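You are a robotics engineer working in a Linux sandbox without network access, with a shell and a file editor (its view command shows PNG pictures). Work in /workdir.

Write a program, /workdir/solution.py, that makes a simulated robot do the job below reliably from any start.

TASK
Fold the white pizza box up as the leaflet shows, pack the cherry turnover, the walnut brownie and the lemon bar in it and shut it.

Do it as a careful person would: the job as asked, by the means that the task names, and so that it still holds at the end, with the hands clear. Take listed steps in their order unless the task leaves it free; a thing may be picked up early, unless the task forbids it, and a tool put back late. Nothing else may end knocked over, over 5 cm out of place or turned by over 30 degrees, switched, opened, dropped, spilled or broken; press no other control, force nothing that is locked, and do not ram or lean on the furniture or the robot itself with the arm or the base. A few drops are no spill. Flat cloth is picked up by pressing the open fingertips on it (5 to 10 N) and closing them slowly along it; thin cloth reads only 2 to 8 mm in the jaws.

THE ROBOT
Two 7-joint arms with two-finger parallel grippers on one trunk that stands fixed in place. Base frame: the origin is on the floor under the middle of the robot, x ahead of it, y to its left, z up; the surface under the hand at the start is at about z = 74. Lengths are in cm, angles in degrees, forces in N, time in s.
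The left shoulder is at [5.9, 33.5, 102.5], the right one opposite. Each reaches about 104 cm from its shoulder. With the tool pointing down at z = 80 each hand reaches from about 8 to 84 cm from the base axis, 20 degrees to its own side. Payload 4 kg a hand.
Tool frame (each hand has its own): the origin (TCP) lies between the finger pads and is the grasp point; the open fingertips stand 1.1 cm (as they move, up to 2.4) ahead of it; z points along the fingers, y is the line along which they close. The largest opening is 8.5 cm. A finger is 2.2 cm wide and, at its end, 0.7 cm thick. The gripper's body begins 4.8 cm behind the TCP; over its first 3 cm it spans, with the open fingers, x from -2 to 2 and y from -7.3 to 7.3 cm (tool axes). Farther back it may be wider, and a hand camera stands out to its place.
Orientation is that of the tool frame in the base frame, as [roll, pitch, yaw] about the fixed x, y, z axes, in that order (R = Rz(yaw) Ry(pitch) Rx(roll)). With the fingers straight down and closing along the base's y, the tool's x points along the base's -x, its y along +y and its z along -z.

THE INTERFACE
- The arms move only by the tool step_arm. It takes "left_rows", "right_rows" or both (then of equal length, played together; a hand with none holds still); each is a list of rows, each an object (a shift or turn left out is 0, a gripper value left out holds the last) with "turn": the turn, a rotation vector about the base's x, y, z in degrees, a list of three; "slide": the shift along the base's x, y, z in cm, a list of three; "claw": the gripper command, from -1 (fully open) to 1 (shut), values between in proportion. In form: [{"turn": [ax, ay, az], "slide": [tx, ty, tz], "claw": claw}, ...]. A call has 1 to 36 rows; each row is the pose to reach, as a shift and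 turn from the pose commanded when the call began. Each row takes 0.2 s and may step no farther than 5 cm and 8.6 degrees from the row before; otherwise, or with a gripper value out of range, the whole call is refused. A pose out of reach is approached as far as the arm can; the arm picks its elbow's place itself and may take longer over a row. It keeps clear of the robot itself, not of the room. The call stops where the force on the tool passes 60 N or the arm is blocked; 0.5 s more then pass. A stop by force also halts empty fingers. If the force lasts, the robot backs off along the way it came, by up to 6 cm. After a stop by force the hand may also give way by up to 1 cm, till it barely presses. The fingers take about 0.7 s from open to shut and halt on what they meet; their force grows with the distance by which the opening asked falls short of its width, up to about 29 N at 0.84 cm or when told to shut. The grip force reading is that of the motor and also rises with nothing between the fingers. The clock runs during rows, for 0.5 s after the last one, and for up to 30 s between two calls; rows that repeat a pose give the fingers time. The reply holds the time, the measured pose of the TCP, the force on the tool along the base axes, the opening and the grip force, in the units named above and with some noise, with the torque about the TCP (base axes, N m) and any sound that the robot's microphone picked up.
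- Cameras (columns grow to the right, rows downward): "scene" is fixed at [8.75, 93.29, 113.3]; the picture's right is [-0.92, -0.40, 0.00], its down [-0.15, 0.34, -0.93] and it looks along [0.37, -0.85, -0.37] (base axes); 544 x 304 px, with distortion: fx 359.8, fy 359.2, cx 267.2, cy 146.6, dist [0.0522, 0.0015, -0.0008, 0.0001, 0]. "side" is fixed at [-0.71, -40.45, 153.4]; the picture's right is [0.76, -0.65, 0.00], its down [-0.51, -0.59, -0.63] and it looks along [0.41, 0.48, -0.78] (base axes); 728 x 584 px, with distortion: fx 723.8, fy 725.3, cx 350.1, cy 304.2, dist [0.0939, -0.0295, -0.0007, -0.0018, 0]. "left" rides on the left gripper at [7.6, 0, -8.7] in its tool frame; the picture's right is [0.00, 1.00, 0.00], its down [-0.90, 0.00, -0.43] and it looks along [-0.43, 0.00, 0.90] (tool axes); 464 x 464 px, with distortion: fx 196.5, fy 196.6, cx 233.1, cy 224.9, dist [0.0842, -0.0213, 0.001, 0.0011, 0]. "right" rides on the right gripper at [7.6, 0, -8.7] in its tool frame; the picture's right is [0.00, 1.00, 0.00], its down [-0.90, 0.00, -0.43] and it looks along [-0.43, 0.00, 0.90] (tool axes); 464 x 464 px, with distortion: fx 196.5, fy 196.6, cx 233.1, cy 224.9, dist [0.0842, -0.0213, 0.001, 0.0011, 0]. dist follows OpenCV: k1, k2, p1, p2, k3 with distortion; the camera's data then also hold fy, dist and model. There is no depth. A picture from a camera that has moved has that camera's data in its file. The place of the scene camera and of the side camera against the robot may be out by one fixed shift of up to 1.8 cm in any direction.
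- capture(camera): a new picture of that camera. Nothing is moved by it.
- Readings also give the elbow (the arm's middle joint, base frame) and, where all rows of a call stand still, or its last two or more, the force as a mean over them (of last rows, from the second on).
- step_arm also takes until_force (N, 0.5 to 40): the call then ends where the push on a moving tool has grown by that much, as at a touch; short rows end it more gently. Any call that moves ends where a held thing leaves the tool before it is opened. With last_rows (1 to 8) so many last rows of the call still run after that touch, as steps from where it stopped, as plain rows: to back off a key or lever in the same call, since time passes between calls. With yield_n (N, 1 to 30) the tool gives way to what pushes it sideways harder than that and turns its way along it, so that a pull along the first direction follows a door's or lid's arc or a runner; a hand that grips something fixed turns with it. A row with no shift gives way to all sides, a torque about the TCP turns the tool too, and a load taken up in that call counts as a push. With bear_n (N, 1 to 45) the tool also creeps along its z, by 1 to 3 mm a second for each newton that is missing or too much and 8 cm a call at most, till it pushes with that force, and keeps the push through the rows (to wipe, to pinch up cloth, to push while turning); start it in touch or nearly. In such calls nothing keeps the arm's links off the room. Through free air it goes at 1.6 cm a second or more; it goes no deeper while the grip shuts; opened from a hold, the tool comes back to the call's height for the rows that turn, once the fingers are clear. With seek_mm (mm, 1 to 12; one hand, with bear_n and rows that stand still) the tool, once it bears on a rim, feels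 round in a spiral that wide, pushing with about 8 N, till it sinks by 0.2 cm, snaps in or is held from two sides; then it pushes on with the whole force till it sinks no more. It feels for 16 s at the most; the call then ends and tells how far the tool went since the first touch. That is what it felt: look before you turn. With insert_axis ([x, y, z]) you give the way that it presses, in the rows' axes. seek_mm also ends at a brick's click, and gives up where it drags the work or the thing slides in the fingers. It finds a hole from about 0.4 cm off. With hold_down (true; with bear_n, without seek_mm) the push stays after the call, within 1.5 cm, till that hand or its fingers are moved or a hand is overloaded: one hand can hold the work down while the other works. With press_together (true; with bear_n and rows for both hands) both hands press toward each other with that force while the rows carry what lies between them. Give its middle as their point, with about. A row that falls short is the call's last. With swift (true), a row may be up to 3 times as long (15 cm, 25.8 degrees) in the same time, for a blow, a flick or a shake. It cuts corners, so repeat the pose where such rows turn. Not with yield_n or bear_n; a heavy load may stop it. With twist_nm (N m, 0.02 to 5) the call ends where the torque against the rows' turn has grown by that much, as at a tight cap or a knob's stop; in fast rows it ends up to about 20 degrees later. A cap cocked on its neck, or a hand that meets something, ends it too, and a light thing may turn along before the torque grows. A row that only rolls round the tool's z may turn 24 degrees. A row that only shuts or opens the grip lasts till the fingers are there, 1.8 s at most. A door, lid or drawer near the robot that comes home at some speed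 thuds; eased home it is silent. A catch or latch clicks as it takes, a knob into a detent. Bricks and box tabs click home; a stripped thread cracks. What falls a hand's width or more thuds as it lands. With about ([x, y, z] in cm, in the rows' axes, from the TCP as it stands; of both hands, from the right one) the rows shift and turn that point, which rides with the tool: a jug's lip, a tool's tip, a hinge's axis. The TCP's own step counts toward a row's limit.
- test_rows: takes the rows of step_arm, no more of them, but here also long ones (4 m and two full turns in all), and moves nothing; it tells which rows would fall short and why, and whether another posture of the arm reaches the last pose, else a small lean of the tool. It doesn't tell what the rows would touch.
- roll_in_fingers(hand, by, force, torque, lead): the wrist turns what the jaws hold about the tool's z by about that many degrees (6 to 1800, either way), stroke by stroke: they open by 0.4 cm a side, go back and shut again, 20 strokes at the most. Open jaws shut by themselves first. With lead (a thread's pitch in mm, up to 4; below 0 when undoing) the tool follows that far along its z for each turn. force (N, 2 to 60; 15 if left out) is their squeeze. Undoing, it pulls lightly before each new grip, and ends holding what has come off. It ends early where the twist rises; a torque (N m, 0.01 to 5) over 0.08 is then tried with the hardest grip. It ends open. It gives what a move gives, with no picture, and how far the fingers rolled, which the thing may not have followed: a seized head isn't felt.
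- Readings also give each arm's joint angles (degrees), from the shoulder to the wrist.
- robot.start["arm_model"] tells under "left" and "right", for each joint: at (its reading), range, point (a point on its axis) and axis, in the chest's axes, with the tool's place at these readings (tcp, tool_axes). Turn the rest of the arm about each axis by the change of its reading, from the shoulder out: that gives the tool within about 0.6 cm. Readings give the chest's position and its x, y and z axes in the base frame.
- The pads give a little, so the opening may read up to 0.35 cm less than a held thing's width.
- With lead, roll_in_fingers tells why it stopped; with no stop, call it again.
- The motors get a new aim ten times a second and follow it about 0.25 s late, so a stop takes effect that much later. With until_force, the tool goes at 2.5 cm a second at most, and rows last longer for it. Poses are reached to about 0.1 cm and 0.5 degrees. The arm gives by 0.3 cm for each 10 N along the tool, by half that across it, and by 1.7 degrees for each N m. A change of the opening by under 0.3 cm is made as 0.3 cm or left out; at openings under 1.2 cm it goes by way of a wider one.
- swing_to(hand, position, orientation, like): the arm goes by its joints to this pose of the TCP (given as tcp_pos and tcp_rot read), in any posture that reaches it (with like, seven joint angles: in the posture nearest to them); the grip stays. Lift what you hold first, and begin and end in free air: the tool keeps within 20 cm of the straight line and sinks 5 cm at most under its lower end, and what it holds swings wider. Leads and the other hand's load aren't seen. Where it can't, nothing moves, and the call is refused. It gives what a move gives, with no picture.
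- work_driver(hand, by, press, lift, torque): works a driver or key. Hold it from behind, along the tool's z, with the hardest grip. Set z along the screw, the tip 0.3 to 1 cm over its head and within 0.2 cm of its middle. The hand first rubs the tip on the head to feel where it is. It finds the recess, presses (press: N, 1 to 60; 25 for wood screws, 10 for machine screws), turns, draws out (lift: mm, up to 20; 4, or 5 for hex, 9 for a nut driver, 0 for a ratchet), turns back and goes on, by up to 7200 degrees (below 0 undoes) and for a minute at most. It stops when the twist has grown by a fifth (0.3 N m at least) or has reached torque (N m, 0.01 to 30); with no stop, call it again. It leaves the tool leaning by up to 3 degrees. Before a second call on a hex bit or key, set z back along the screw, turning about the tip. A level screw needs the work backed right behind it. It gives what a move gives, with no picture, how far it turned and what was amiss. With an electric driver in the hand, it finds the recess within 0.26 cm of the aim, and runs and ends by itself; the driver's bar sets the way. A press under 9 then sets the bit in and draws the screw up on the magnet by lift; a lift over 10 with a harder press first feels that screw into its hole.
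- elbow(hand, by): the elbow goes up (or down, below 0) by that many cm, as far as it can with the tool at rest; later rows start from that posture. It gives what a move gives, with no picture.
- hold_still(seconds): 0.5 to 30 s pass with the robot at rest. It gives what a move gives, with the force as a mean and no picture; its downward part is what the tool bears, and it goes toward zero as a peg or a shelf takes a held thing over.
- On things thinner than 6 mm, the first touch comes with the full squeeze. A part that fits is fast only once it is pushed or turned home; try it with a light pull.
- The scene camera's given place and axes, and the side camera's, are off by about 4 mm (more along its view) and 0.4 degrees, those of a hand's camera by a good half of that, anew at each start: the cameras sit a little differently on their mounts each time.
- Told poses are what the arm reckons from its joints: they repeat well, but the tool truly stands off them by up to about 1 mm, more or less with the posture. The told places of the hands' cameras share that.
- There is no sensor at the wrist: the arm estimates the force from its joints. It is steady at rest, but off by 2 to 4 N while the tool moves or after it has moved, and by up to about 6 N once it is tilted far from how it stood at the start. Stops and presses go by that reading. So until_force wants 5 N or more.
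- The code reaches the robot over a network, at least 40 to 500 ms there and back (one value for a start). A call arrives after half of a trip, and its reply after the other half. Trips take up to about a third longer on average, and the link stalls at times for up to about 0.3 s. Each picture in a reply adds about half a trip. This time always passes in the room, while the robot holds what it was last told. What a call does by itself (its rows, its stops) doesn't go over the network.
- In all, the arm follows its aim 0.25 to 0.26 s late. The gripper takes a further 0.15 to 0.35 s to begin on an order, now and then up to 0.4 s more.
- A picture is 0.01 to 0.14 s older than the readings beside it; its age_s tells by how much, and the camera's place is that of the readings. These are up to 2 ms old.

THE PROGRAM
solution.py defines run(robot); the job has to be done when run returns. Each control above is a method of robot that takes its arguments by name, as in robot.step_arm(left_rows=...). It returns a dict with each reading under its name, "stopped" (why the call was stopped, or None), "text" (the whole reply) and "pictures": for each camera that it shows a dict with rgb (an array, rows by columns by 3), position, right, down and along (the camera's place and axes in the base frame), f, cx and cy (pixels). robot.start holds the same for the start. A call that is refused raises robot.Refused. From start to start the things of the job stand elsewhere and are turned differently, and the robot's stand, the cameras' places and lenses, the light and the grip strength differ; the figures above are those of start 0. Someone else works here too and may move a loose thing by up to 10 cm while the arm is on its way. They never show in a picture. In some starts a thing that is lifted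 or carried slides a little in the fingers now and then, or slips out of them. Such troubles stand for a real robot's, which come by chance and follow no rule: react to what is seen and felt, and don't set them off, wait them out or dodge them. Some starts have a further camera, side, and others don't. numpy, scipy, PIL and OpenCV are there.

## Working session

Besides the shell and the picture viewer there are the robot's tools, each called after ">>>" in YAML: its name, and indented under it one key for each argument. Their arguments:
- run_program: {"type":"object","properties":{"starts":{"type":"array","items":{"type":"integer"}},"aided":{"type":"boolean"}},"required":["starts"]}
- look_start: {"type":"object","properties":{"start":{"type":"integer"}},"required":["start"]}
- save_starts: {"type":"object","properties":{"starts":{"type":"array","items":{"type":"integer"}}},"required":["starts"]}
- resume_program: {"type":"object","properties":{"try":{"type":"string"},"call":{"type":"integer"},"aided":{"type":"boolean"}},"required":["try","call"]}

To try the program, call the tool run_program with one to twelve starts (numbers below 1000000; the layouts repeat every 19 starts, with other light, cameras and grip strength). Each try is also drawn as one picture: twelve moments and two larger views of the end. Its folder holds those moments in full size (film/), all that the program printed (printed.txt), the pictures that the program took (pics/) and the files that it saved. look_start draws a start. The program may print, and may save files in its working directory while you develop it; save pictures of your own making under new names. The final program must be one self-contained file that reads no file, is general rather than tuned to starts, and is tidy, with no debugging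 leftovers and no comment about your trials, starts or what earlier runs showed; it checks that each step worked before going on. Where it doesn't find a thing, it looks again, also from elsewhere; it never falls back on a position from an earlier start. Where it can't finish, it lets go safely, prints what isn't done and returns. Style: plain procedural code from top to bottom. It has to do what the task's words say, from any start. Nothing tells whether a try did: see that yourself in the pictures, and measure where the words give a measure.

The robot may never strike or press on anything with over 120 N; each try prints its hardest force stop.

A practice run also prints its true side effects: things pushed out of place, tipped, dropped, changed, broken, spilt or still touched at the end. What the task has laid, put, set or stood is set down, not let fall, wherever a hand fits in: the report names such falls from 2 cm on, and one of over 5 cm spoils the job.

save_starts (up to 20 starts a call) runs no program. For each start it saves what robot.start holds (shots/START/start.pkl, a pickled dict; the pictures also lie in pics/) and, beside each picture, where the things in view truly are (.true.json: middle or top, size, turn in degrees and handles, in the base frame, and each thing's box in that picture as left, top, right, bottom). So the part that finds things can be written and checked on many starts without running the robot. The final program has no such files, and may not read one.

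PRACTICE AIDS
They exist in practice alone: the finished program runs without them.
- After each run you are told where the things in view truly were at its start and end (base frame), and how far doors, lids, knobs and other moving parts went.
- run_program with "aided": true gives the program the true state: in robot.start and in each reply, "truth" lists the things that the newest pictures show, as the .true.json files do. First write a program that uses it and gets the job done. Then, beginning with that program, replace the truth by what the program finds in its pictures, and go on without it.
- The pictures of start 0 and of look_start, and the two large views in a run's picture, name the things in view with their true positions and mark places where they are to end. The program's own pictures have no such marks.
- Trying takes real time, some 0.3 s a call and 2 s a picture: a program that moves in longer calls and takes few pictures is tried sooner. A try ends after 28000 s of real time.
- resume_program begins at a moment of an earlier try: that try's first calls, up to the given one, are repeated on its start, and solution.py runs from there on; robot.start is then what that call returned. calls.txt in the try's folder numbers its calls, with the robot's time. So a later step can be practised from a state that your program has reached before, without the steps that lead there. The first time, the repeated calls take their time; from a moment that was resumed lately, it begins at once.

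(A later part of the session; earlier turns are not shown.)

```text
truly, parts that move: white pizza box back wall turns from 90 (shut) to 0 (open) degrees: -0 at the start, -1.5 to 90.6 on the way, 89.5 at the end; white pizza box left back ear turns from 90 (shut) to 0 (open) degrees: 0 at the start, -27.9 to 159.8 on the way, 94.7 at the end; white pizza box lid turns from 90 (shut) to 0 (open) degrees: 0 at the start, -0.6 to 92.6 on the way, 92.6 at the end; white pizza box right back ear turns from 90 (shut) to 0 (open) degrees: 0 at the start, -38.2 to 157.8 on the way, 93.4 at the end; white pizza box left side turns from 90 (shut) to 0 (open) degrees: 0 at the start, 0 to 146.6 on the way, 89.6 at the end; white pizza box left lid wing turns from 90 (shut) to 0 (open) degrees: 0 at the start, 0 to 146.9 on the way, 87.8 at the end; white pizza box right side turns from 90 (shut) to 0 (open) degrees: 0 at the start, 0 to 149 on the way, 89.6 at the end; white pizza box right lid wing turns from 90 (shut) to 0 (open) degrees: 0 at the start, 0 to 145.8 on the way, 87.8 at the end
The box is folded, packed and shut.

start 231: the program ran to its end; ended at 1148 s after 465 calls; force stops 0; side effects: none; picture: runs/053_start231/film.png
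truly, at the start (base frame, cm): white pizza box middle [41.6, 13.9, 74.1], turned 6.0 degrees; cherry turnover middle [30.9, -23.0, 75.0], turned 134.0 degrees; white pizza box inside top [41.6, 14.1, 74.3], turned 6.0 degrees; walnut brownie middle [45.5, -13.6, 74.9], turned -98.0 degrees; lemon bar middle [55.2, -12.8, 75.0], turned -123.0 degrees; white pizza box right back ear middle [52.0, 27.0, 74.1], turned to 0.0 degrees (shut 90.0, open 0.0); white pizza box right side middle [53.1, 15.0, 74.1], turned to 0.0 degrees (shut 90.0, open 0.0); white pizza box back wall middle [40.5, 25.9, 74.1], turned to -0.0 degrees (shut 90.0, open 0.0); white pizza box right lid wing middle [49.9, 38.8, 74.1], turned to 0.0 degrees (shut 90.0, open 0.0); white pizza box lid middle [39.4, 37.4, 74.1], turned to 0.0 degrees (shut 90.0, open 0.0); white pizza box right front ear middle [54.3, 2.8, 74.1], turned to -0.0 degrees (shut 90.0, open 0.0); white pizza box left back ear middle [29.0, 24.8, 74.1], turned to 0.0 degrees (shut 90.0, open 0.0); white pizza box front wall middle [42.8, 1.9, 74.1], turned to -0.0 degrees (shut 90.0, open 0.0); white pizza box left side middle [30.1, 12.8, 74.1], turned to 0.0 degrees (shut 90.0, open 0.0); white pizza box wall top middle [43.1, -0.8, 74.1], turned to -0.0 degrees (shut 90.0, open 0.0); white pizza box inner wall middle [43.3, -3.5, 74.1], turned to 0.0 degrees (shut 90.0, open 0.0)
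truly, at the end (base frame, cm): white pizza box middle [47.4, 7.3, 74.1], turned 0.0 degrees; cherry turnover middle [47.2, 3.4, 75.3], turned 180.0 degrees; white pizza box inside top [47.4, 7.5, 74.3], turned 0.0 degrees; walnut brownie middle [50.9, 10.7, 75.2], turned -90.0 degrees; lemon bar middle [44.0, 10.7, 75.3], turned -90.0 degrees; white pizza box wall top middle [47.3, -2.0, 79.0], turned to 89.8 degrees (shut 90.0, open 0.0); white pizza box lid middle [47.4, 7.8, 78.6], turned to 92.2 degrees (shut 90.0, open 0.0); white pizza box inner wall middle [47.3, -1.7, 76.6], turned to 89.4 degrees (shut 90.0, open 0.0); white pizza box front wall middle [47.3, -2.4, 76.6], turned to 89.4 degrees (shut 90.0, open 0.0); white pizza box lid flap middle [47.4, -1.3, 76.3], turned to 87.9 degrees (shut 90.0, open 0.0); white pizza box left front ear middle [41.1, -2.0, 76.6], turned to 89.6 degrees (shut 90.0, open 0.0); white pizza box right front ear middle [53.6, -2.1, 76.6], turned to 89.6 degrees (shut 90.0, open 0.0); white pizza box left lid wing middle [38.6, 7.6, 76.7], turned to 87.8 degrees (shut 90.0, open 0.0); white pizza box right lid wing middle [56.2, 7.5, 76.7], turned to 87.8 degrees (shut 90.0, open 0.0); white pizza box left side middle [38.2, 7.4, 76.6], turned to 89.7 degrees (shut 90.0, open 0.0); white pizza box right side middle [56.6, 7.3, 76.6], turned to 89.5 degrees (shut 90.0, open 0.0)
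truly, parts that move: white pizza box right back ear turns from 90 (shut) to 0 (open) degrees: 0 at the start, -44.3 to 158.9 on the way, 93 at the end; white pizza box right side turns from 90 (shut) to 0 (open) degrees: 0 at the start, 0 to 150.6 on the way, 89.5 at the end; white pizza box back wall turns from 90 (shut) to 0 (open) degrees: -0 at the start, -1 to 90.6 on the way, 89.8 at the end; white pizza box right lid wing turns from 90 (shut) to 0 (open) degrees: 0 at the start, 0 to 146.3 on the way, 87.8 at the end; white pizza box lid turns from 90 (shut) to 0 (open) degrees: 0 at the start, -0.6 to 92.2 on the way, 92.2 at the end; white pizza box right front ear turns from 90 (shut) to 0 (open) degrees: -0 at the start, -44.4 to 136.9 on the way, 89.6 at the end; white pizza box left back ear turns from 90 (shut) to 0 (open) degrees: 0 at the start, -29.2 to 158.9 on the way, 93.3 at the end; white pizza box front wall turns from 90 (shut) to 0 (open) degrees: -0 at the start, -0 to 91.4 on the way, 89.4 at the end
The box is folded, packed and shut.

start 232: the program ran to its end; ended at 1096 s after 443 calls; force stops 0; side effects: none; picture: runs/053_start232/film.png
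truly, at the start (base frame, cm): white pizza box middle [50.2, 8.8, 74.1], turned 9.0 degrees; cherry turnover middle [58.8, -22.2, 75.0], turned 87.0 degrees; white pizza box inside top [50.2, 9.0, 74.3], turned 9.0 degrees; walnut brownie middle [32.9, -33.4, 74.9], turned 89.0 degrees; lemon bar middle [41.3, -23.5, 75.0], turned -123.0 degrees; white pizza box right side middle [61.6, 10.7, 74.1], turned to 0.0 degrees (shut 90.0, open 0.0); white pizza box front wall middle [52.1, -3.1, 74.1], turned to -0.0 degrees (shut 90.0, open 0.0); white pizza box back wall middle [48.3, 20.7, 74.1], turned to -0.0 degrees (shut 90.0, open 0.0); white pizza box right front ear middle [63.6, -1.4, 74.1], turned to -0.0 degrees (shut 90.0, open 0.0); white pizza box wall top middle [52.6, -5.8, 74.1], turned to -0.0 degrees (shut 90.0, open 0.0); box leaflet middle [76.5, 15.7, 87.3], turned -86.0 degrees; white pizza box left side middle [38.8, 7.0, 74.1], turned to 0.0 degrees (shut 90.0, open 0.0); white pizza box right back ear middle [59.7, 22.5, 74.1], turned to 0.0 degrees (shut 90.0, open 0.0); white pizza box inner wall middle [53.0, -8.5, 74.1], turned to 0.0 degrees (shut 90.0, open 0.0); white pizza box left front ear middle [40.8, -5.1, 74.1], turned to -0.0 degrees (shut 90.0, open 0.0); white pizza box left back ear middle [36.9, 18.8, 74.1], turned to 0.0 degrees (shut 90.0, open 0.0)
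truly, at the end (base frame, cm): white pizza box middle [47.2, 7.7, 74.1], turned 0.0 degrees; cherry turnover middle [47.1, 3.8, 75.3], turned 1.0 degrees; white pizza box inside top [47.2, 7.9, 74.3], turned 0.0 degrees; walnut brownie middle [50.6, 11.2, 75.2], turned 91.0 degrees; lemon bar middle [43.8, 11.1, 75.3], turned -89.0 degrees; white pizza box wall top middle [47.3, -1.7, 78.9], turned to 92.1 degrees (shut 90.0, open 0.0); white pizza box lid middle [47.2, 8.4, 78.9], turned to 92.6 degrees (shut 90.0, open 0.0); white pizza box lid flap middle [47.3, -0.8, 76.8], turned to 87.2 degrees (shut 90.0, open 0.0); white pizza box inner wall middle [47.3, -1.3, 76.6], turned to 87.0 degrees (shut 90.0, open 0.0); white pizza box front wall middle [47.3, -2.0, 76.6], turned to 89.4 degrees (shut 90.0, open 0.0); white pizza box right front ear middle [53.5, -1.6, 76.6], turned to 89.6 degrees (shut 90.0, open 0.0); white pizza box left front ear middle [41.1, -1.7, 76.6], turned to 89.6 degrees (shut 90.0, open 0.0); white pizza box right lid wing middle [56.0, 8.1, 77.0], turned to 88.0 degrees (shut 90.0, open 0.0); white pizza box left lid wing middle [38.5, 8.0, 77.0], turned to 88.3 degrees (shut 90.0, open 0.0); white pizza box right side middle [56.4, 7.8, 76.6], turned to 89.9 degrees (shut 90.0, open 0.0); white pizza box left side middle [38.1, 7.6, 76.6], turned to 89.9 degrees (shut 90.0, open 0.0)
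truly, parts that move: white pizza box right side turns from 90 (shut) to 0 (open) degrees: 0 at the start, 0 to 150.5 on the way, 89.9 at the end; white pizza box front wall turns from 90 (shut) to 0 (open) degrees: -0 at the start, -0 to 91 on the way, 89.4 at the end; white pizza box back wall turns from 90 (shut) to 0 (open) degrees: -0 at the start, -1.1 to 90.6 on the way, 87.9 at the end; white pizza box right front ear turns from 90 (shut) to 0 (open) degrees: -0 at the start, -44.3 to 138 on the way, 89.6 at the end; white pizza box wall top turns from 90 (shut) to 0 (open) degrees: -0 at the start, -0 to 97.2 on the way, 92.1 at the end; white pizza box left side turns from 90 (shut) to 0 (open) degrees: 0 at the start, 0 to 148.8 on the way, 89.9 at the end; white pizza box right back ear turns from 90 (shut) to 0 (open) degrees: 0 at the start, -44.3 to 157.8 on the way, 93.6 at the end; white pizza box inner wall turns from 90 (shut) to 0 (open) degrees: 0 at the start, 0 to 108.9 on the way, 87 at the end
The box is folded, packed and shut.

start 233: the program ran to its end; ended at 1465 s after 583 calls; force stops 0; side effects: none; picture: runs/053_start233/film.png
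truly, at the start (base frame, cm): white pizza box middle [49.3, 17.8, 74.1], turned -16.0 degrees; cherry turnover middle [60.3, -2.5, 75.0], turned -10.0 degrees; white pizza box inside top [49.4, 18.0, 74.3], turned -16.0 degrees; walnut brownie middle [69.4, -12.1, 74.9], turned 168.0 degrees; lemon bar middle [42.9, -8.3, 75.0], turned -20.0 degrees; white pizza box back wall middle [52.7, 29.4, 74.1], turned to -0.0 degrees (shut 90.0, open 0.0); white pizza box lid middle [55.9, 40.5, 74.1], turned to 0.0 degrees (shut 90.0, open 0.0); white pizza box left back ear middle [41.6, 32.6, 74.1], turned to 0.0 degrees (shut 90.0, open 0.0); white pizza box left lid wing middle [45.8, 43.8, 74.1], turned to 0.0 degrees (shut 90.0, open 0.0); white pizza box inner wall middle [44.5, 1.0, 74.1], turned to 0.0 degrees (shut 90.0, open 0.0); white pizza box right back ear middle [63.8, 26.2, 74.1], turned to 0.0 degrees (shut 90.0, open 0.0); white pizza box right front ear middle [57.1, 2.9, 74.1], turned to -0.0 degrees (shut 90.0, open 0.0); white pizza box right lid wing middle [66.1, 37.9, 74.1], turned to 0.0 degrees (shut 90.0, open 0.0); white pizza box wall top middle [45.2, 3.6, 74.1], turned to -0.0 degrees (shut 90.0, open 0.0); white pizza box left side middle [38.2, 21.0, 74.1], turned to 0.0 degrees (shut 90.0, open 0.0); white pizza box lid flap middle [59.0, 51.2, 74.1], turned to 0.0 degrees (shut 90.0, open 0.0)
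truly, at the end (base frame, cm): white pizza box middle [45.1, 17.2, 74.2], turned 0.0 degrees; cherry turnover middle [60.3, -2.5, 75.0], turned -10.0 degrees; white pizza box inside top [45.1, 17.3, 74.3], turned 0.0 degrees; walnut brownie middle [69.4, -12.1, 74.9], turned 168.0 degrees; lemon bar middle [42.9, -8.3, 75.0], turned -20.0 degrees; white pizza box lid flap middle [45.0, 51.9, 74.2], turned to 0.2 degrees (shut 90.0, open 0.0); white pizza box inner wall middle [45.2, 3.0, 77.7], turned to 80.4 degrees (shut 90.0, open 0.0); white pizza box wall top middle [45.2, 2.5, 75.3], turned to 17.9 degrees (shut 90.0, open 0.0); white pizza box lid middle [45.0, 40.8, 74.1], turned to 0.1 degrees (shut 90.0, open 0.0); white pizza box left lid wing middle [34.4, 41.1, 74.2], turned to 0.3 degrees (shut 90.0, open 0.0); white pizza box left front ear middle [38.7, 7.4, 76.7], turned to 82.0 degrees (shut 90.0, open 0.0); white pizza box front wall middle [45.2, 5.1, 74.6], turned to 11.8 degrees (shut 90.0, open 0.0); white pizza box right front ear middle [51.4, 7.4, 76.5], turned to 81.6 degrees (shut 90.0, open 0.0); white pizza box right lid wing middle [55.6, 41.2, 74.2], turned to 0.2 degrees (shut 90.0, open 0.0); white pizza box back wall middle [45.1, 29.2, 74.2], turned to -0.1 degrees (shut 90.0, open 0.0); white pizza box left side middle [35.8, 17.1, 76.6], turned to 86.2 degrees (shut 90.0, open 0.0)
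truly, parts that move: white pizza box back wall turns from 90 (shut) to 0 (open) degrees: -0 at the start, -2.4 to 3.1 on the way, -0.1 at the end; white pizza box lid turns from 90 (shut) to 0 (open) degrees: 0 at the start, -1 to 0.5 on the way, 0.1 at the end; white pizza box left back ear turns from 90 (shut) to 0 (open) degrees: 0 at the start, -27.9 to 157.8 on the way, 92.9 at the end; white pizza box left lid wing turns from 90 (shut) to 0 (open) degrees: 0 at the start, 0 to 0.4 on the way, 0.3 at the end; white pizza box inner wall turns from 90 (shut) to 0 (open) degrees: 0 at the start, 0 to 136.1 on the way, 80.4 at the end; white pizza box right back ear turns from 90 (shut) to 0 (open) degrees: 0 at the start, -48.8 to 161.4 on the way, 94.1 at the end; white pizza box right front ear turns from 90 (shut) to 0 (open) degrees: -0 at the start, -48.9 to 138 on the way, 81.6 at the end; white pizza box right lid wing turns from 90 (shut) to 0 (open) degrees: 0 at the start, 0 to 0.4 on the way, 0.2 at the end
While locking the front wall: the front wall's tabs have not caught.
While locking the front wall: the front wall's tabs have not caught.
While locking the front wall: the front wall's tabs have not caught.
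While locking the front wall: the front wall's tabs have not caught.
While locking the front wall: the front wall's tabs have not caught.
While locking the front wall: the front wall's tabs have not caught.
Not done: locking the front wall, folding the far wing, folding the near wing, folding the flap, packing the cherry turnover, packing the walnut brownie, packing the lemon bar, shutting the lid.

start 234: the program ran to its end; ended at 1241 s after 500 calls; force stops 0; side effects: none; picture: runs/053_start234/film.png
truly, at the start (base frame, cm): white pizza box middle [47.6, 16.9, 74.1], turned -14.0 degrees; cherry turnover middle [43.2, -26.2, 75.0], turned -92.0 degrees; white pizza box inside top [47.7, 17.0, 74.3], turned -14.0 degrees; walnut brownie middle [42.9, -16.7, 74.9], turned 158.0 degrees; lemon bar middle [63.7, -9.9, 75.0], turned -116.0 degrees; white pizza box left side middle [36.4, 19.6, 74.1], turned to 0.0 degrees (shut 90.0, open 0.0); white pizza box front wall middle [44.8, 5.2, 74.1], turned to -0.0 degrees (shut 90.0, open 0.0); white pizza box left front ear middle [33.5, 7.8, 74.1], turned to -0.0 degrees (shut 90.0, open 0.0); white pizza box wall top middle [44.1, 2.5, 74.1], turned to -0.0 degrees (shut 90.0, open 0.0); white pizza box back wall middle [50.5, 28.6, 74.1], turned to -0.0 degrees (shut 90.0, open 0.0); white pizza box left back ear middle [39.3, 31.3, 74.1], turned to 0.0 degrees (shut 90.0, open 0.0); white pizza box right side middle [58.9, 14.1, 74.1], turned to 0.0 degrees (shut 90.0, open 0.0); white pizza box inner wall middle [43.5, -0.1, 74.1], turned to 0.0 degrees (shut 90.0, open 0.0); white pizza box right front ear middle [55.9, 2.2, 74.1], turned to -0.0 degrees (shut 90.0, open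 0.0); white pizza box right back ear middle [61.7, 25.8, 74.1], turned to 0.0 degrees (shut 90.0, open 0.0); white pizza box lid middle [53.3, 39.8, 74.1], turned to 0.0 degrees (shut 90.0, open 0.0)
truly, at the end (base frame, cm): white pizza box middle [47.4, 7.8, 74.1], turned 0.0 degrees; cherry turnover middle [47.4, 3.7, 75.3], turned -179.0 degrees; white pizza box inside top [47.4, 8.0, 74.3], turned 0.0 degrees; walnut brownie middle [50.8, 11.2, 75.2], turned 91.0 degrees; lemon bar middle [44.0, 11.2, 75.3], turned -90.0 degrees; white pizza box wall top middle [47.4, -1.5, 78.9], turned to 92.2 degrees (shut 90.0, open 0.0); white pizza box lid middle [47.4, 8.4, 78.6], turned to 92.3 degrees (shut 90.0, open 0.0); white pizza box inner wall middle [47.4, -1.1, 76.6], turned to 86.9 degrees (shut 90.0, open 0.0); white pizza box front wall middle [47.4, -1.8, 76.6], turned to 89.4 degrees (shut 90.0, open 0.0); white pizza box lid flap middle [47.4, -0.8, 76.3], turned to 87.9 degrees (shut 90.0, open 0.0); white pizza box left front ear middle [41.2, -1.5, 76.6], turned to 89.6 degrees (shut 90.0, open 0.0); white pizza box right front ear middle [53.6, -1.5, 76.5], turned to 89.6 degrees (shut 90.0, open 0.0); white pizza box right lid wing middle [56.1, 8.1, 76.7], turned to 87.9 degrees (shut 90.0, open 0.0); white pizza box left lid wing middle [38.6, 8.1, 76.7], turned to 87.8 degrees (shut 90.0, open 0.0); white pizza box right side middle [56.5, 7.9, 76.6], turned to 90.2 degrees (shut 90.0, open 0.0); white pizza box left side middle [38.2, 7.8, 76.6], turned to 89.9 degrees (shut 90.0, open 0.0)
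truly, parts that move: white pizza box left side turns from 90 (shut) to 0 (open) degrees: 0 at the start, 0 to 147.6 on the way, 89.9 at the end; white pizza box front wall turns from 90 (shut) to 0 (open) degrees: -0 at the start, -0 to 90.8 on the way, 89.4 at the end; white pizza box left front ear turns from 90 (shut) to 0 (open) degrees: -0 at the start, -32.3 to 140.9 on the way, 89.6 at the end; white pizza box wall top turns from 90 (shut) to 0 (open) degrees: -0 at the start, -0 to 98 on the way, 92.2 at the end; white pizza box back wall turns from 90 (shut) to 0 (open) degrees: -0 at the start, -1.9 to 90.6 on the way, 89.8 at the end; white pizza box left back ear turns from 90 (shut) to 0 (open) degrees: 0 at the start, -32.3 to 157.2 on the way, 93.2 at the end; white pizza box right side turns from 90 (shut) to 0 (open) degrees: 0 at the start, 0 to 153.7 on the way, 90.2 at the end; white pizza box inner wall turns from 90 (shut) to 0 (open) degrees: 0 at the start, 0 to 109.3 on the way, 86.9 at the end
While packing the cherry turnover: the pastry has slipped out of the fingers.
While packing the lemon bar: the pastry has slipped out of the fingers.
The box is folded, packed and shut.

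start 235: the program ran to its end; ended at 1163 s after 457 calls; force stops 0; side effects: none; picture: runs/053_start235/film.png
truly, at the start (base frame, cm): white pizza box middle [58.0, 19.6, 74.1], turned 17.0 degrees; cherry turnover middle [51.0, -17.2, 75.0], turned 29.0 degrees; white pizza box inside top [57.9, 19.8, 74.3], turned 17.0 degrees; walnut brownie middle [68.2, -24.4, 74.9], turned 85.0 degrees; lemon bar middle [58.8, -7.1, 75.0], turned 150.0 degrees; white pizza box left side middle [46.9, 16.2, 74.1], turned to 0.0 degrees (shut 90.0, open 0.0); white pizza box left back ear middle [43.4, 27.7, 74.1], turned to 0.0 degrees (shut 90.0, open 0.0); white pizza box back wall middle [54.4, 31.2, 74.1], turned to -0.0 degrees (shut 90.0, open 0.0); white pizza box left lid wing middle [40.8, 39.4, 74.1], turned to 0.0 degrees (shut 90.0, open 0.0); white pizza box left front ear middle [50.5, 4.5, 74.1], turned to -0.0 degrees (shut 90.0, open 0.0); white pizza box lid middle [51.0, 42.2, 74.1], turned to 0.0 degrees (shut 90.0, open 0.0); white pizza box front wall middle [61.5, 8.1, 74.1], turned to -0.0 degrees (shut 90.0, open 0.0); white pizza box right side middle [69.0, 23.0, 74.1], turned to 0.0 degrees (shut 90.0, open 0.0); white pizza box right back ear middle [65.5, 34.5, 74.1], turned to 0.0 degrees (shut 90.0, open 0.0); white pizza box wall top middle [62.3, 5.5, 74.1], turned to -0.0 degrees (shut 90.0, open 0.0); white pizza box inner wall middle [63.1, 2.9, 74.1], turned to 0.0 degrees (shut 90.0, open 0.0)
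truly, at the end (base frame, cm): white pizza box middle [48.8, 12.1, 74.1], turned 0.0 degrees; cherry turnover middle [48.7, 8.0, 75.3], turned 0.0 degrees; white pizza box inside top [48.8, 12.2, 74.3], turned 0.0 degrees; walnut brownie middle [52.2, 15.4, 75.2], turned 90.0 degrees; lemon bar middle [45.4, 15.5, 75.3], turned 90.0 degrees; white pizza box wall top middle [48.8, 2.7, 78.9], turned to 92.2 degrees (shut 90.0, open 0.0); white pizza box lid middle [48.8, 12.7, 79.0], turned to 91.8 degrees (shut 90.0, open 0.0); white pizza box lid flap middle [48.8, 3.5, 77.1], turned to 87.8 degrees (shut 90.0, open 0.0); white pizza box inner wall middle [48.8, 3.1, 76.6], turned to 86.9 degrees (shut 90.0, open 0.0); white pizza box front wall middle [48.8, 2.4, 76.6], turned to 89.4 degrees (shut 90.0, open 0.0); white pizza box right front ear middle [55.1, 2.7, 76.5], turned to 89.6 degrees (shut 90.0, open 0.0); white pizza box left front ear middle [42.6, 2.7, 76.5], turned to 89.6 degrees (shut 90.0, open 0.0); white pizza box right lid wing middle [57.6, 12.4, 77.1], turned to 87.9 degrees (shut 90.0, open 0.0); white pizza box left lid wing middle [40.0, 12.4, 77.1], turned to 88.0 degrees (shut 90.0, open 0.0); white pizza box right side middle [57.9, 12.1, 76.6], turned to 90.1 degrees (shut 90.0, open 0.0); white pizza box left side middle [39.7, 12.0, 76.6], turned to 90.1 degrees (shut 90.0, open 0.0)
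truly, parts that move: white pizza box left side turns from 90 (shut) to 0 (open) degrees: 0 at the start, 0 to 150.4 on the way, 90.1 at the end; white pizza box left back ear turns from 90 (shut) to 0 (open) degrees: 0 at the start, -44 to 159.3 on the way, 94.5 at the end; white pizza box back wall turns from 90 (shut) to 0 (open) degrees: -0 at the start, -1.2 to 90.6 on the way, 87.8 at the end; white pizza box left lid wing turns from 90 (shut) to 0 (open) degrees: 0 at the start, 0 to 147.5 on the way, 88 at the end; white pizza box left front ear turns from 90 (shut) to 0 (open) degrees: -0 at the start, -44 to 139.3 on the way, 89.6 at the end; white pizza box lid turns from 90 (shut) to 0 (open) degrees: 0 at the start, -0.7 to 92.4 on the way, 91.8 at the end; white pizza box front wall turns from 90 (shut) to 0 (open) degrees: -0 at the start, -0 to 90.9 on the way, 89.4 at the end; white pizza box right side turns from 90 (shut) to 0 (open) degrees: 0 at the start, 0 to 151.1 on the way, 90.1 at the end
The box is folded, packed and shut.

start 236: the program ran to its end; ended at 1239 s after 468 calls; force stops 0; side effects: none; picture: runs/053_start236/film.png
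truly, at the start (base frame, cm): white pizza box middle [45.9, 19.8, 74.1], turned 3.0 degrees; cherry turnover middle [38.0, -10.9, 75.0], turned 78.0 degrees; white pizza box inside top [45.9, 20.0, 74.3], turned 3.0 degrees; walnut brownie middle [53.4, -29.7, 74.9], turned -81.0 degrees; lemon bar middle [59.6, -14.4, 75.0], turned 163.0 degrees; white pizza box back wall middle [45.2, 31.9, 74.1], turned to -0.0 degrees (shut 90.0, open 0.0); white pizza box right side middle [57.4, 20.5, 74.1], turned to 0.0 degrees (shut 90.0, open 0.0); white pizza box right back ear middle [56.8, 32.5, 74.1], turned to 0.0 degrees (shut 90.0, open 0.0); white pizza box left side middle [34.3, 19.2, 74.1], turned to 0.0 degrees (shut 90.0, open 0.0); white pizza box front wall middle [46.6, 7.8, 74.1], turned to -0.0 degrees (shut 90.0, open 0.0); white pizza box left back ear middle [33.7, 31.2, 74.1], turned to 0.0 degrees (shut 90.0, open 0.0); white pizza box right front ear middle [58.1, 8.2, 74.1], turned to -0.0 degrees (shut 90.0, open 0.0); white pizza box wall top middle [46.7, 5.0, 74.1], turned to -0.0 degrees (shut 90.0, open 0.0); box leaflet middle [77.1, 21.3, 87.3], turned -79.0 degrees; white pizza box lid middle [44.6, 43.4, 74.1], turned to 0.0 degrees (shut 90.0, open 0.0); white pizza box inner wall middle [46.8, 2.3, 74.1], turned to 0.0 degrees (shut 90.0, open 0.0)
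truly, at the end (base frame, cm): white pizza box middle [46.1, 8.9, 74.1], turned -1.0 degrees; cherry turnover middle [45.9, 4.9, 75.3], turned -2.0 degrees; white pizza box inside top [46.2, 9.0, 74.3], turned -1.0 degrees; walnut brownie middle [49.6, 12.1, 75.2], turned -91.0 degrees; lemon bar middle [42.8, 12.4, 75.3], turned 89.0 degrees; white pizza box wall top middle [46.0, -0.5, 78.9], turned to 92.2 degrees (shut 90.0, open 0.0); white pizza box lid middle [46.2, 9.5, 79.0], turned to 91.7 degrees (shut 90.0, open 0.0); white pizza box lid flap middle [46.0, 0.3, 77.1], turned to 88.0 degrees (shut 90.0, open 0.0); white pizza box inner wall middle [46.0, -0.1, 76.6], turned to 87.0 degrees (shut 90.0, open 0.0); white pizza box front wall middle [46.0, -0.8, 76.6], turned to 89.4 degrees (shut 90.0, open 0.0); white pizza box left front ear middle [39.8, -0.4, 76.6], turned to 89.6 degrees (shut 90.0, open 0.0); white pizza box right front ear middle [52.2, -0.6, 76.5], turned to 89.6 degrees (shut 90.0, open 0.0); white pizza box left lid wing middle [37.4, 9.3, 77.1], turned to 87.9 degrees (shut 90.0, open 0.0); white pizza box right lid wing middle [54.9, 9.1, 77.1], turned to 87.9 degrees (shut 90.0, open 0.0); white pizza box left side middle [37.0, 9.0, 76.6], turned to 89.9 degrees (shut 90.0, open 0.0); white pizza box right side middle [55.3, 8.7, 76.6], turned to 90.2 degrees (shut 90.0, open 0.0)
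truly, parts that move: white pizza box back wall turns from 90 (shut) to 0 (open) degrees: -0 at the start, -1 to 90.7 on the way, 87.9 at the end; white pizza box right side turns from 90 (shut) to 0 (open) degrees: 0 at the start, 0 to 153.9 on the way, 90.2 at the end; white pizza box right back ear turns from 90 (shut) to 0 (open) degrees: 0 at the start, -56.3 to 160.4 on the way, 94.8 at the end; white pizza box left side turns from 90 (shut) to 0 (open) degrees: 0 at the start, 0 to 148.3 on the way, 89.9 at the end; white pizza box front wall turns from 90 (shut) to 0 (open) degrees: -0 at the start, -0 to 90.7 on the way, 89.4 at the end; white pizza box left back ear turns from 90 (shut) to 0 (open) degrees: 0 at the start, -35.4 to 159.2 on the way, 93.8 at the end; white pizza box right front ear turns from 90 (shut) to 0 (open) degrees: -0 at the start, -56.3 to 141.2 on the way, 89.6 at the end; white pizza box wall top turns from 90 (shut) to 0 (open) degrees: -0 at the start, -0 to 98.2 on the way, 92.2 at the end
The box is folded, packed and shut.

start 237: the program ran to its end; ended at 1119 s after 426 calls; force stops 0; side effects: none; picture: runs/053_start237/film.png
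truly, at the start (base frame, cm): white pizza box middle [52.4, 17.1, 74.1], turned 15.0 degrees; cherry turnover middle [66.7, -23.5, 75.0], turned -1.0 degrees; white pizza box inside top [52.4, 17.3, 74.3], turned 15.0 degrees; walnut brownie middle [46.2, -25.2, 74.9], turned 27.0 degrees; lemon bar middle [66.5, -32.0, 75.0], turned -47.0 degrees; white pizza box left side middle [41.2, 14.1, 74.1], turned to 0.0 degrees (shut 90.0, open 0.0); white pizza box front wall middle [55.6, 5.5, 74.1], turned to -0.0 degrees (shut 90.0, open 0.0); white pizza box right side middle [63.6, 20.1, 74.1], turned to 0.0 degrees (shut 90.0, open 0.0); white pizza box back wall middle [49.3, 28.8, 74.1], turned to -0.0 degrees (shut 90.0, open 0.0); white pizza box wall top middle [56.3, 2.8, 74.1], turned to -0.0 degrees (shut 90.0, open 0.0); white pizza box left front ear middle [44.4, 2.3, 74.1], turned to -0.0 degrees (shut 90.0, open 0.0); white pizza box left back ear middle [38.1, 25.7, 74.1], turned to 0.0 degrees (shut 90.0, open 0.0); white pizza box right front ear middle [66.8, 8.3, 74.1], turned to -0.0 degrees (shut 90.0, open 0.0); white pizza box inner wall middle [57.0, 0.2, 74.1], turned to 0.0 degrees (shut 90.0, open 0.0); white pizza box right back ear middle [60.4, 31.7, 74.1], turned to 0.0 degrees (shut 90.0, open 0.0); white pizza box lid middle [46.3, 40.0, 74.1], turned to -0.0 degrees (shut 90.0, open 0.0)
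truly, at the end (base frame, cm): white pizza box middle [48.3, 8.1, 74.1], turned 0.0 degrees; cherry turnover middle [48.2, 4.1, 75.3], turned 0.0 degrees; white pizza box inside top [48.3, 8.2, 74.3], turned 0.0 degrees; walnut brownie middle [51.7, 11.4, 75.2], turned 90.0 degrees; lemon bar middle [44.9, 11.5, 75.3], turned -90.0 degrees; white pizza box wall top middle [48.3, -1.3, 78.9], turned to 91.6 degrees (shut 90.0, open 0.0); white pizza box lid middle [48.3, 8.6, 78.6], turned to 92.6 degrees (shut 90.0, open 0.0); white pizza box inner wall middle [48.3, -0.9, 76.6], turned to 87.5 degrees (shut 90.0, open 0.0); white pizza box front wall middle [48.3, -1.6, 76.6], turned to 89.4 degrees (shut 90.0, open 0.0); white pizza box lid flap middle [48.3, -0.5, 76.3], turned to 87.4 degrees (shut 90.0, open 0.0); white pizza box left front ear middle [42.1, -1.3, 76.6], turned to 89.6 degrees (shut 90.0, open 0.0); white pizza box right front ear middle [54.5, -1.3, 76.5], turned to 89.6 degrees (shut 90.0, open 0.0); white pizza box left lid wing middle [39.5, 8.4, 76.7], turned to 87.8 degrees (shut 90.0, open 0.0); white pizza box right lid wing middle [57.1, 8.4, 76.7], turned to 87.9 degrees (shut 90.0, open 0.0); white pizza box left side middle [39.1, 8.1, 76.6], turned to 89.7 degrees (shut 90.0, open 0.0); white pizza box right side middle [57.5, 8.1, 76.6], turned to 90.1 degrees (shut 90.0, open 0.0)
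truly, parts that move: white pizza box left side turns from 90 (shut) to 0 (open) degrees: 0 at the start, 0 to 146.7 on the way, 89.7 at the end; white pizza box front wall turns from 90 (shut) to 0 (open) degrees: -0 at the start, -0 to 91 on the way, 89.4 at the end; white pizza box right side turns from 90 (shut) to 0 (open) degrees: 0 at the start, 0 to 150.6 on the way, 90.1 at the end; white pizza box back wall turns from 90 (shut) to 0 (open) degrees: -0 at the start, -0.6 to 90.7 on the way, 89.4 at the end; white pizza box wall top turns from 90 (shut) to 0 (open) degrees: -0 at the start, -0 to 97.7 on the way, 91.6 at the end; white pizza box left front ear turns from 90 (shut) to 0 (open) degrees: -0 at the start, -27.9 to 138.6 on the way, 89.6 at the end; white pizza box left back ear turns from 90 (shut) to 0 (open) degrees: 0 at the start, -27.9 to 160.6 on the way, 95.3 at the end; white pizza box right front ear turns from 90 (shut) to 0 (open) degrees: -0 at the start, -44.3 to 139.6 on the way, 89.6 at the end
The box is folded, packed and shut.
```

```bash
cd /workdir; cp solution.py dev/bak/final_053.py; ls runs/053_start233 runs/053_start233/pics | head -80; cat runs/053_start233/printed.txt; wc -l runs/053_start233/calls.txt
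```

```text
runs/053_start233:
calls.txt
film
film.png
pics
printed.txt
solution.py

runs/053_start233/pics:
000_left.json
000_left.png
000_right.json
000_right.png
000_scene.json
000_scene.png
000_side.json
000_side.png
010_left.json
010_left.png
014_left.json
014_left.png
018_left.json
018_left.png
024_right.json
024_right.png
028_right.json
028_right.png
032_right.json
032_right.png
038_right.json
038_right.png
050_left.json
050_left.png
054_left.json
054_left.png
071_left.json
071_left.png
078_right.json
078_right.png
086_right.json
086_right.png
091_right.json
091_right.png
102_left.json
102_left.png
105_left.json
105_left.png
122_left.json
122_left.png
128_right.json
128_right.png
136_right.json
136_right.png
141_right.json
141_right.png
151_left.json
151_left.png
167_left.json
167_left.png
172_left.json
172_left.png
182_right.json
182_right.png
197_right.json
197_right.png
200_right.json
200_right.png
203_right.json
203_right.png
216_right.json
216_right.png
267_right.json
267_right.png
277_left.json
277_left.png
280_left.json
280_left.png
338_right.json
338_right.png
348_right.json
While locking the front wall: the front wall's tabs have not caught.
While locking the front wall: the front wall's tabs have not caught.
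While locking the front wall: the front wall's tabs have not caught.
While locking the front wall: the front wall's tabs have not caught.
While locking the front wall: the front wall's tabs have not caught.
While locking the front wall: the front wall's tabs have not caught.
Not done: locking the front wall, folding the far wing, folding the near wing, folding the flap, packing the cherry turnover, packing the walnut brownie, packing the lemon bar, shutting the lid.
583 runs/053_start233/calls.txt
```

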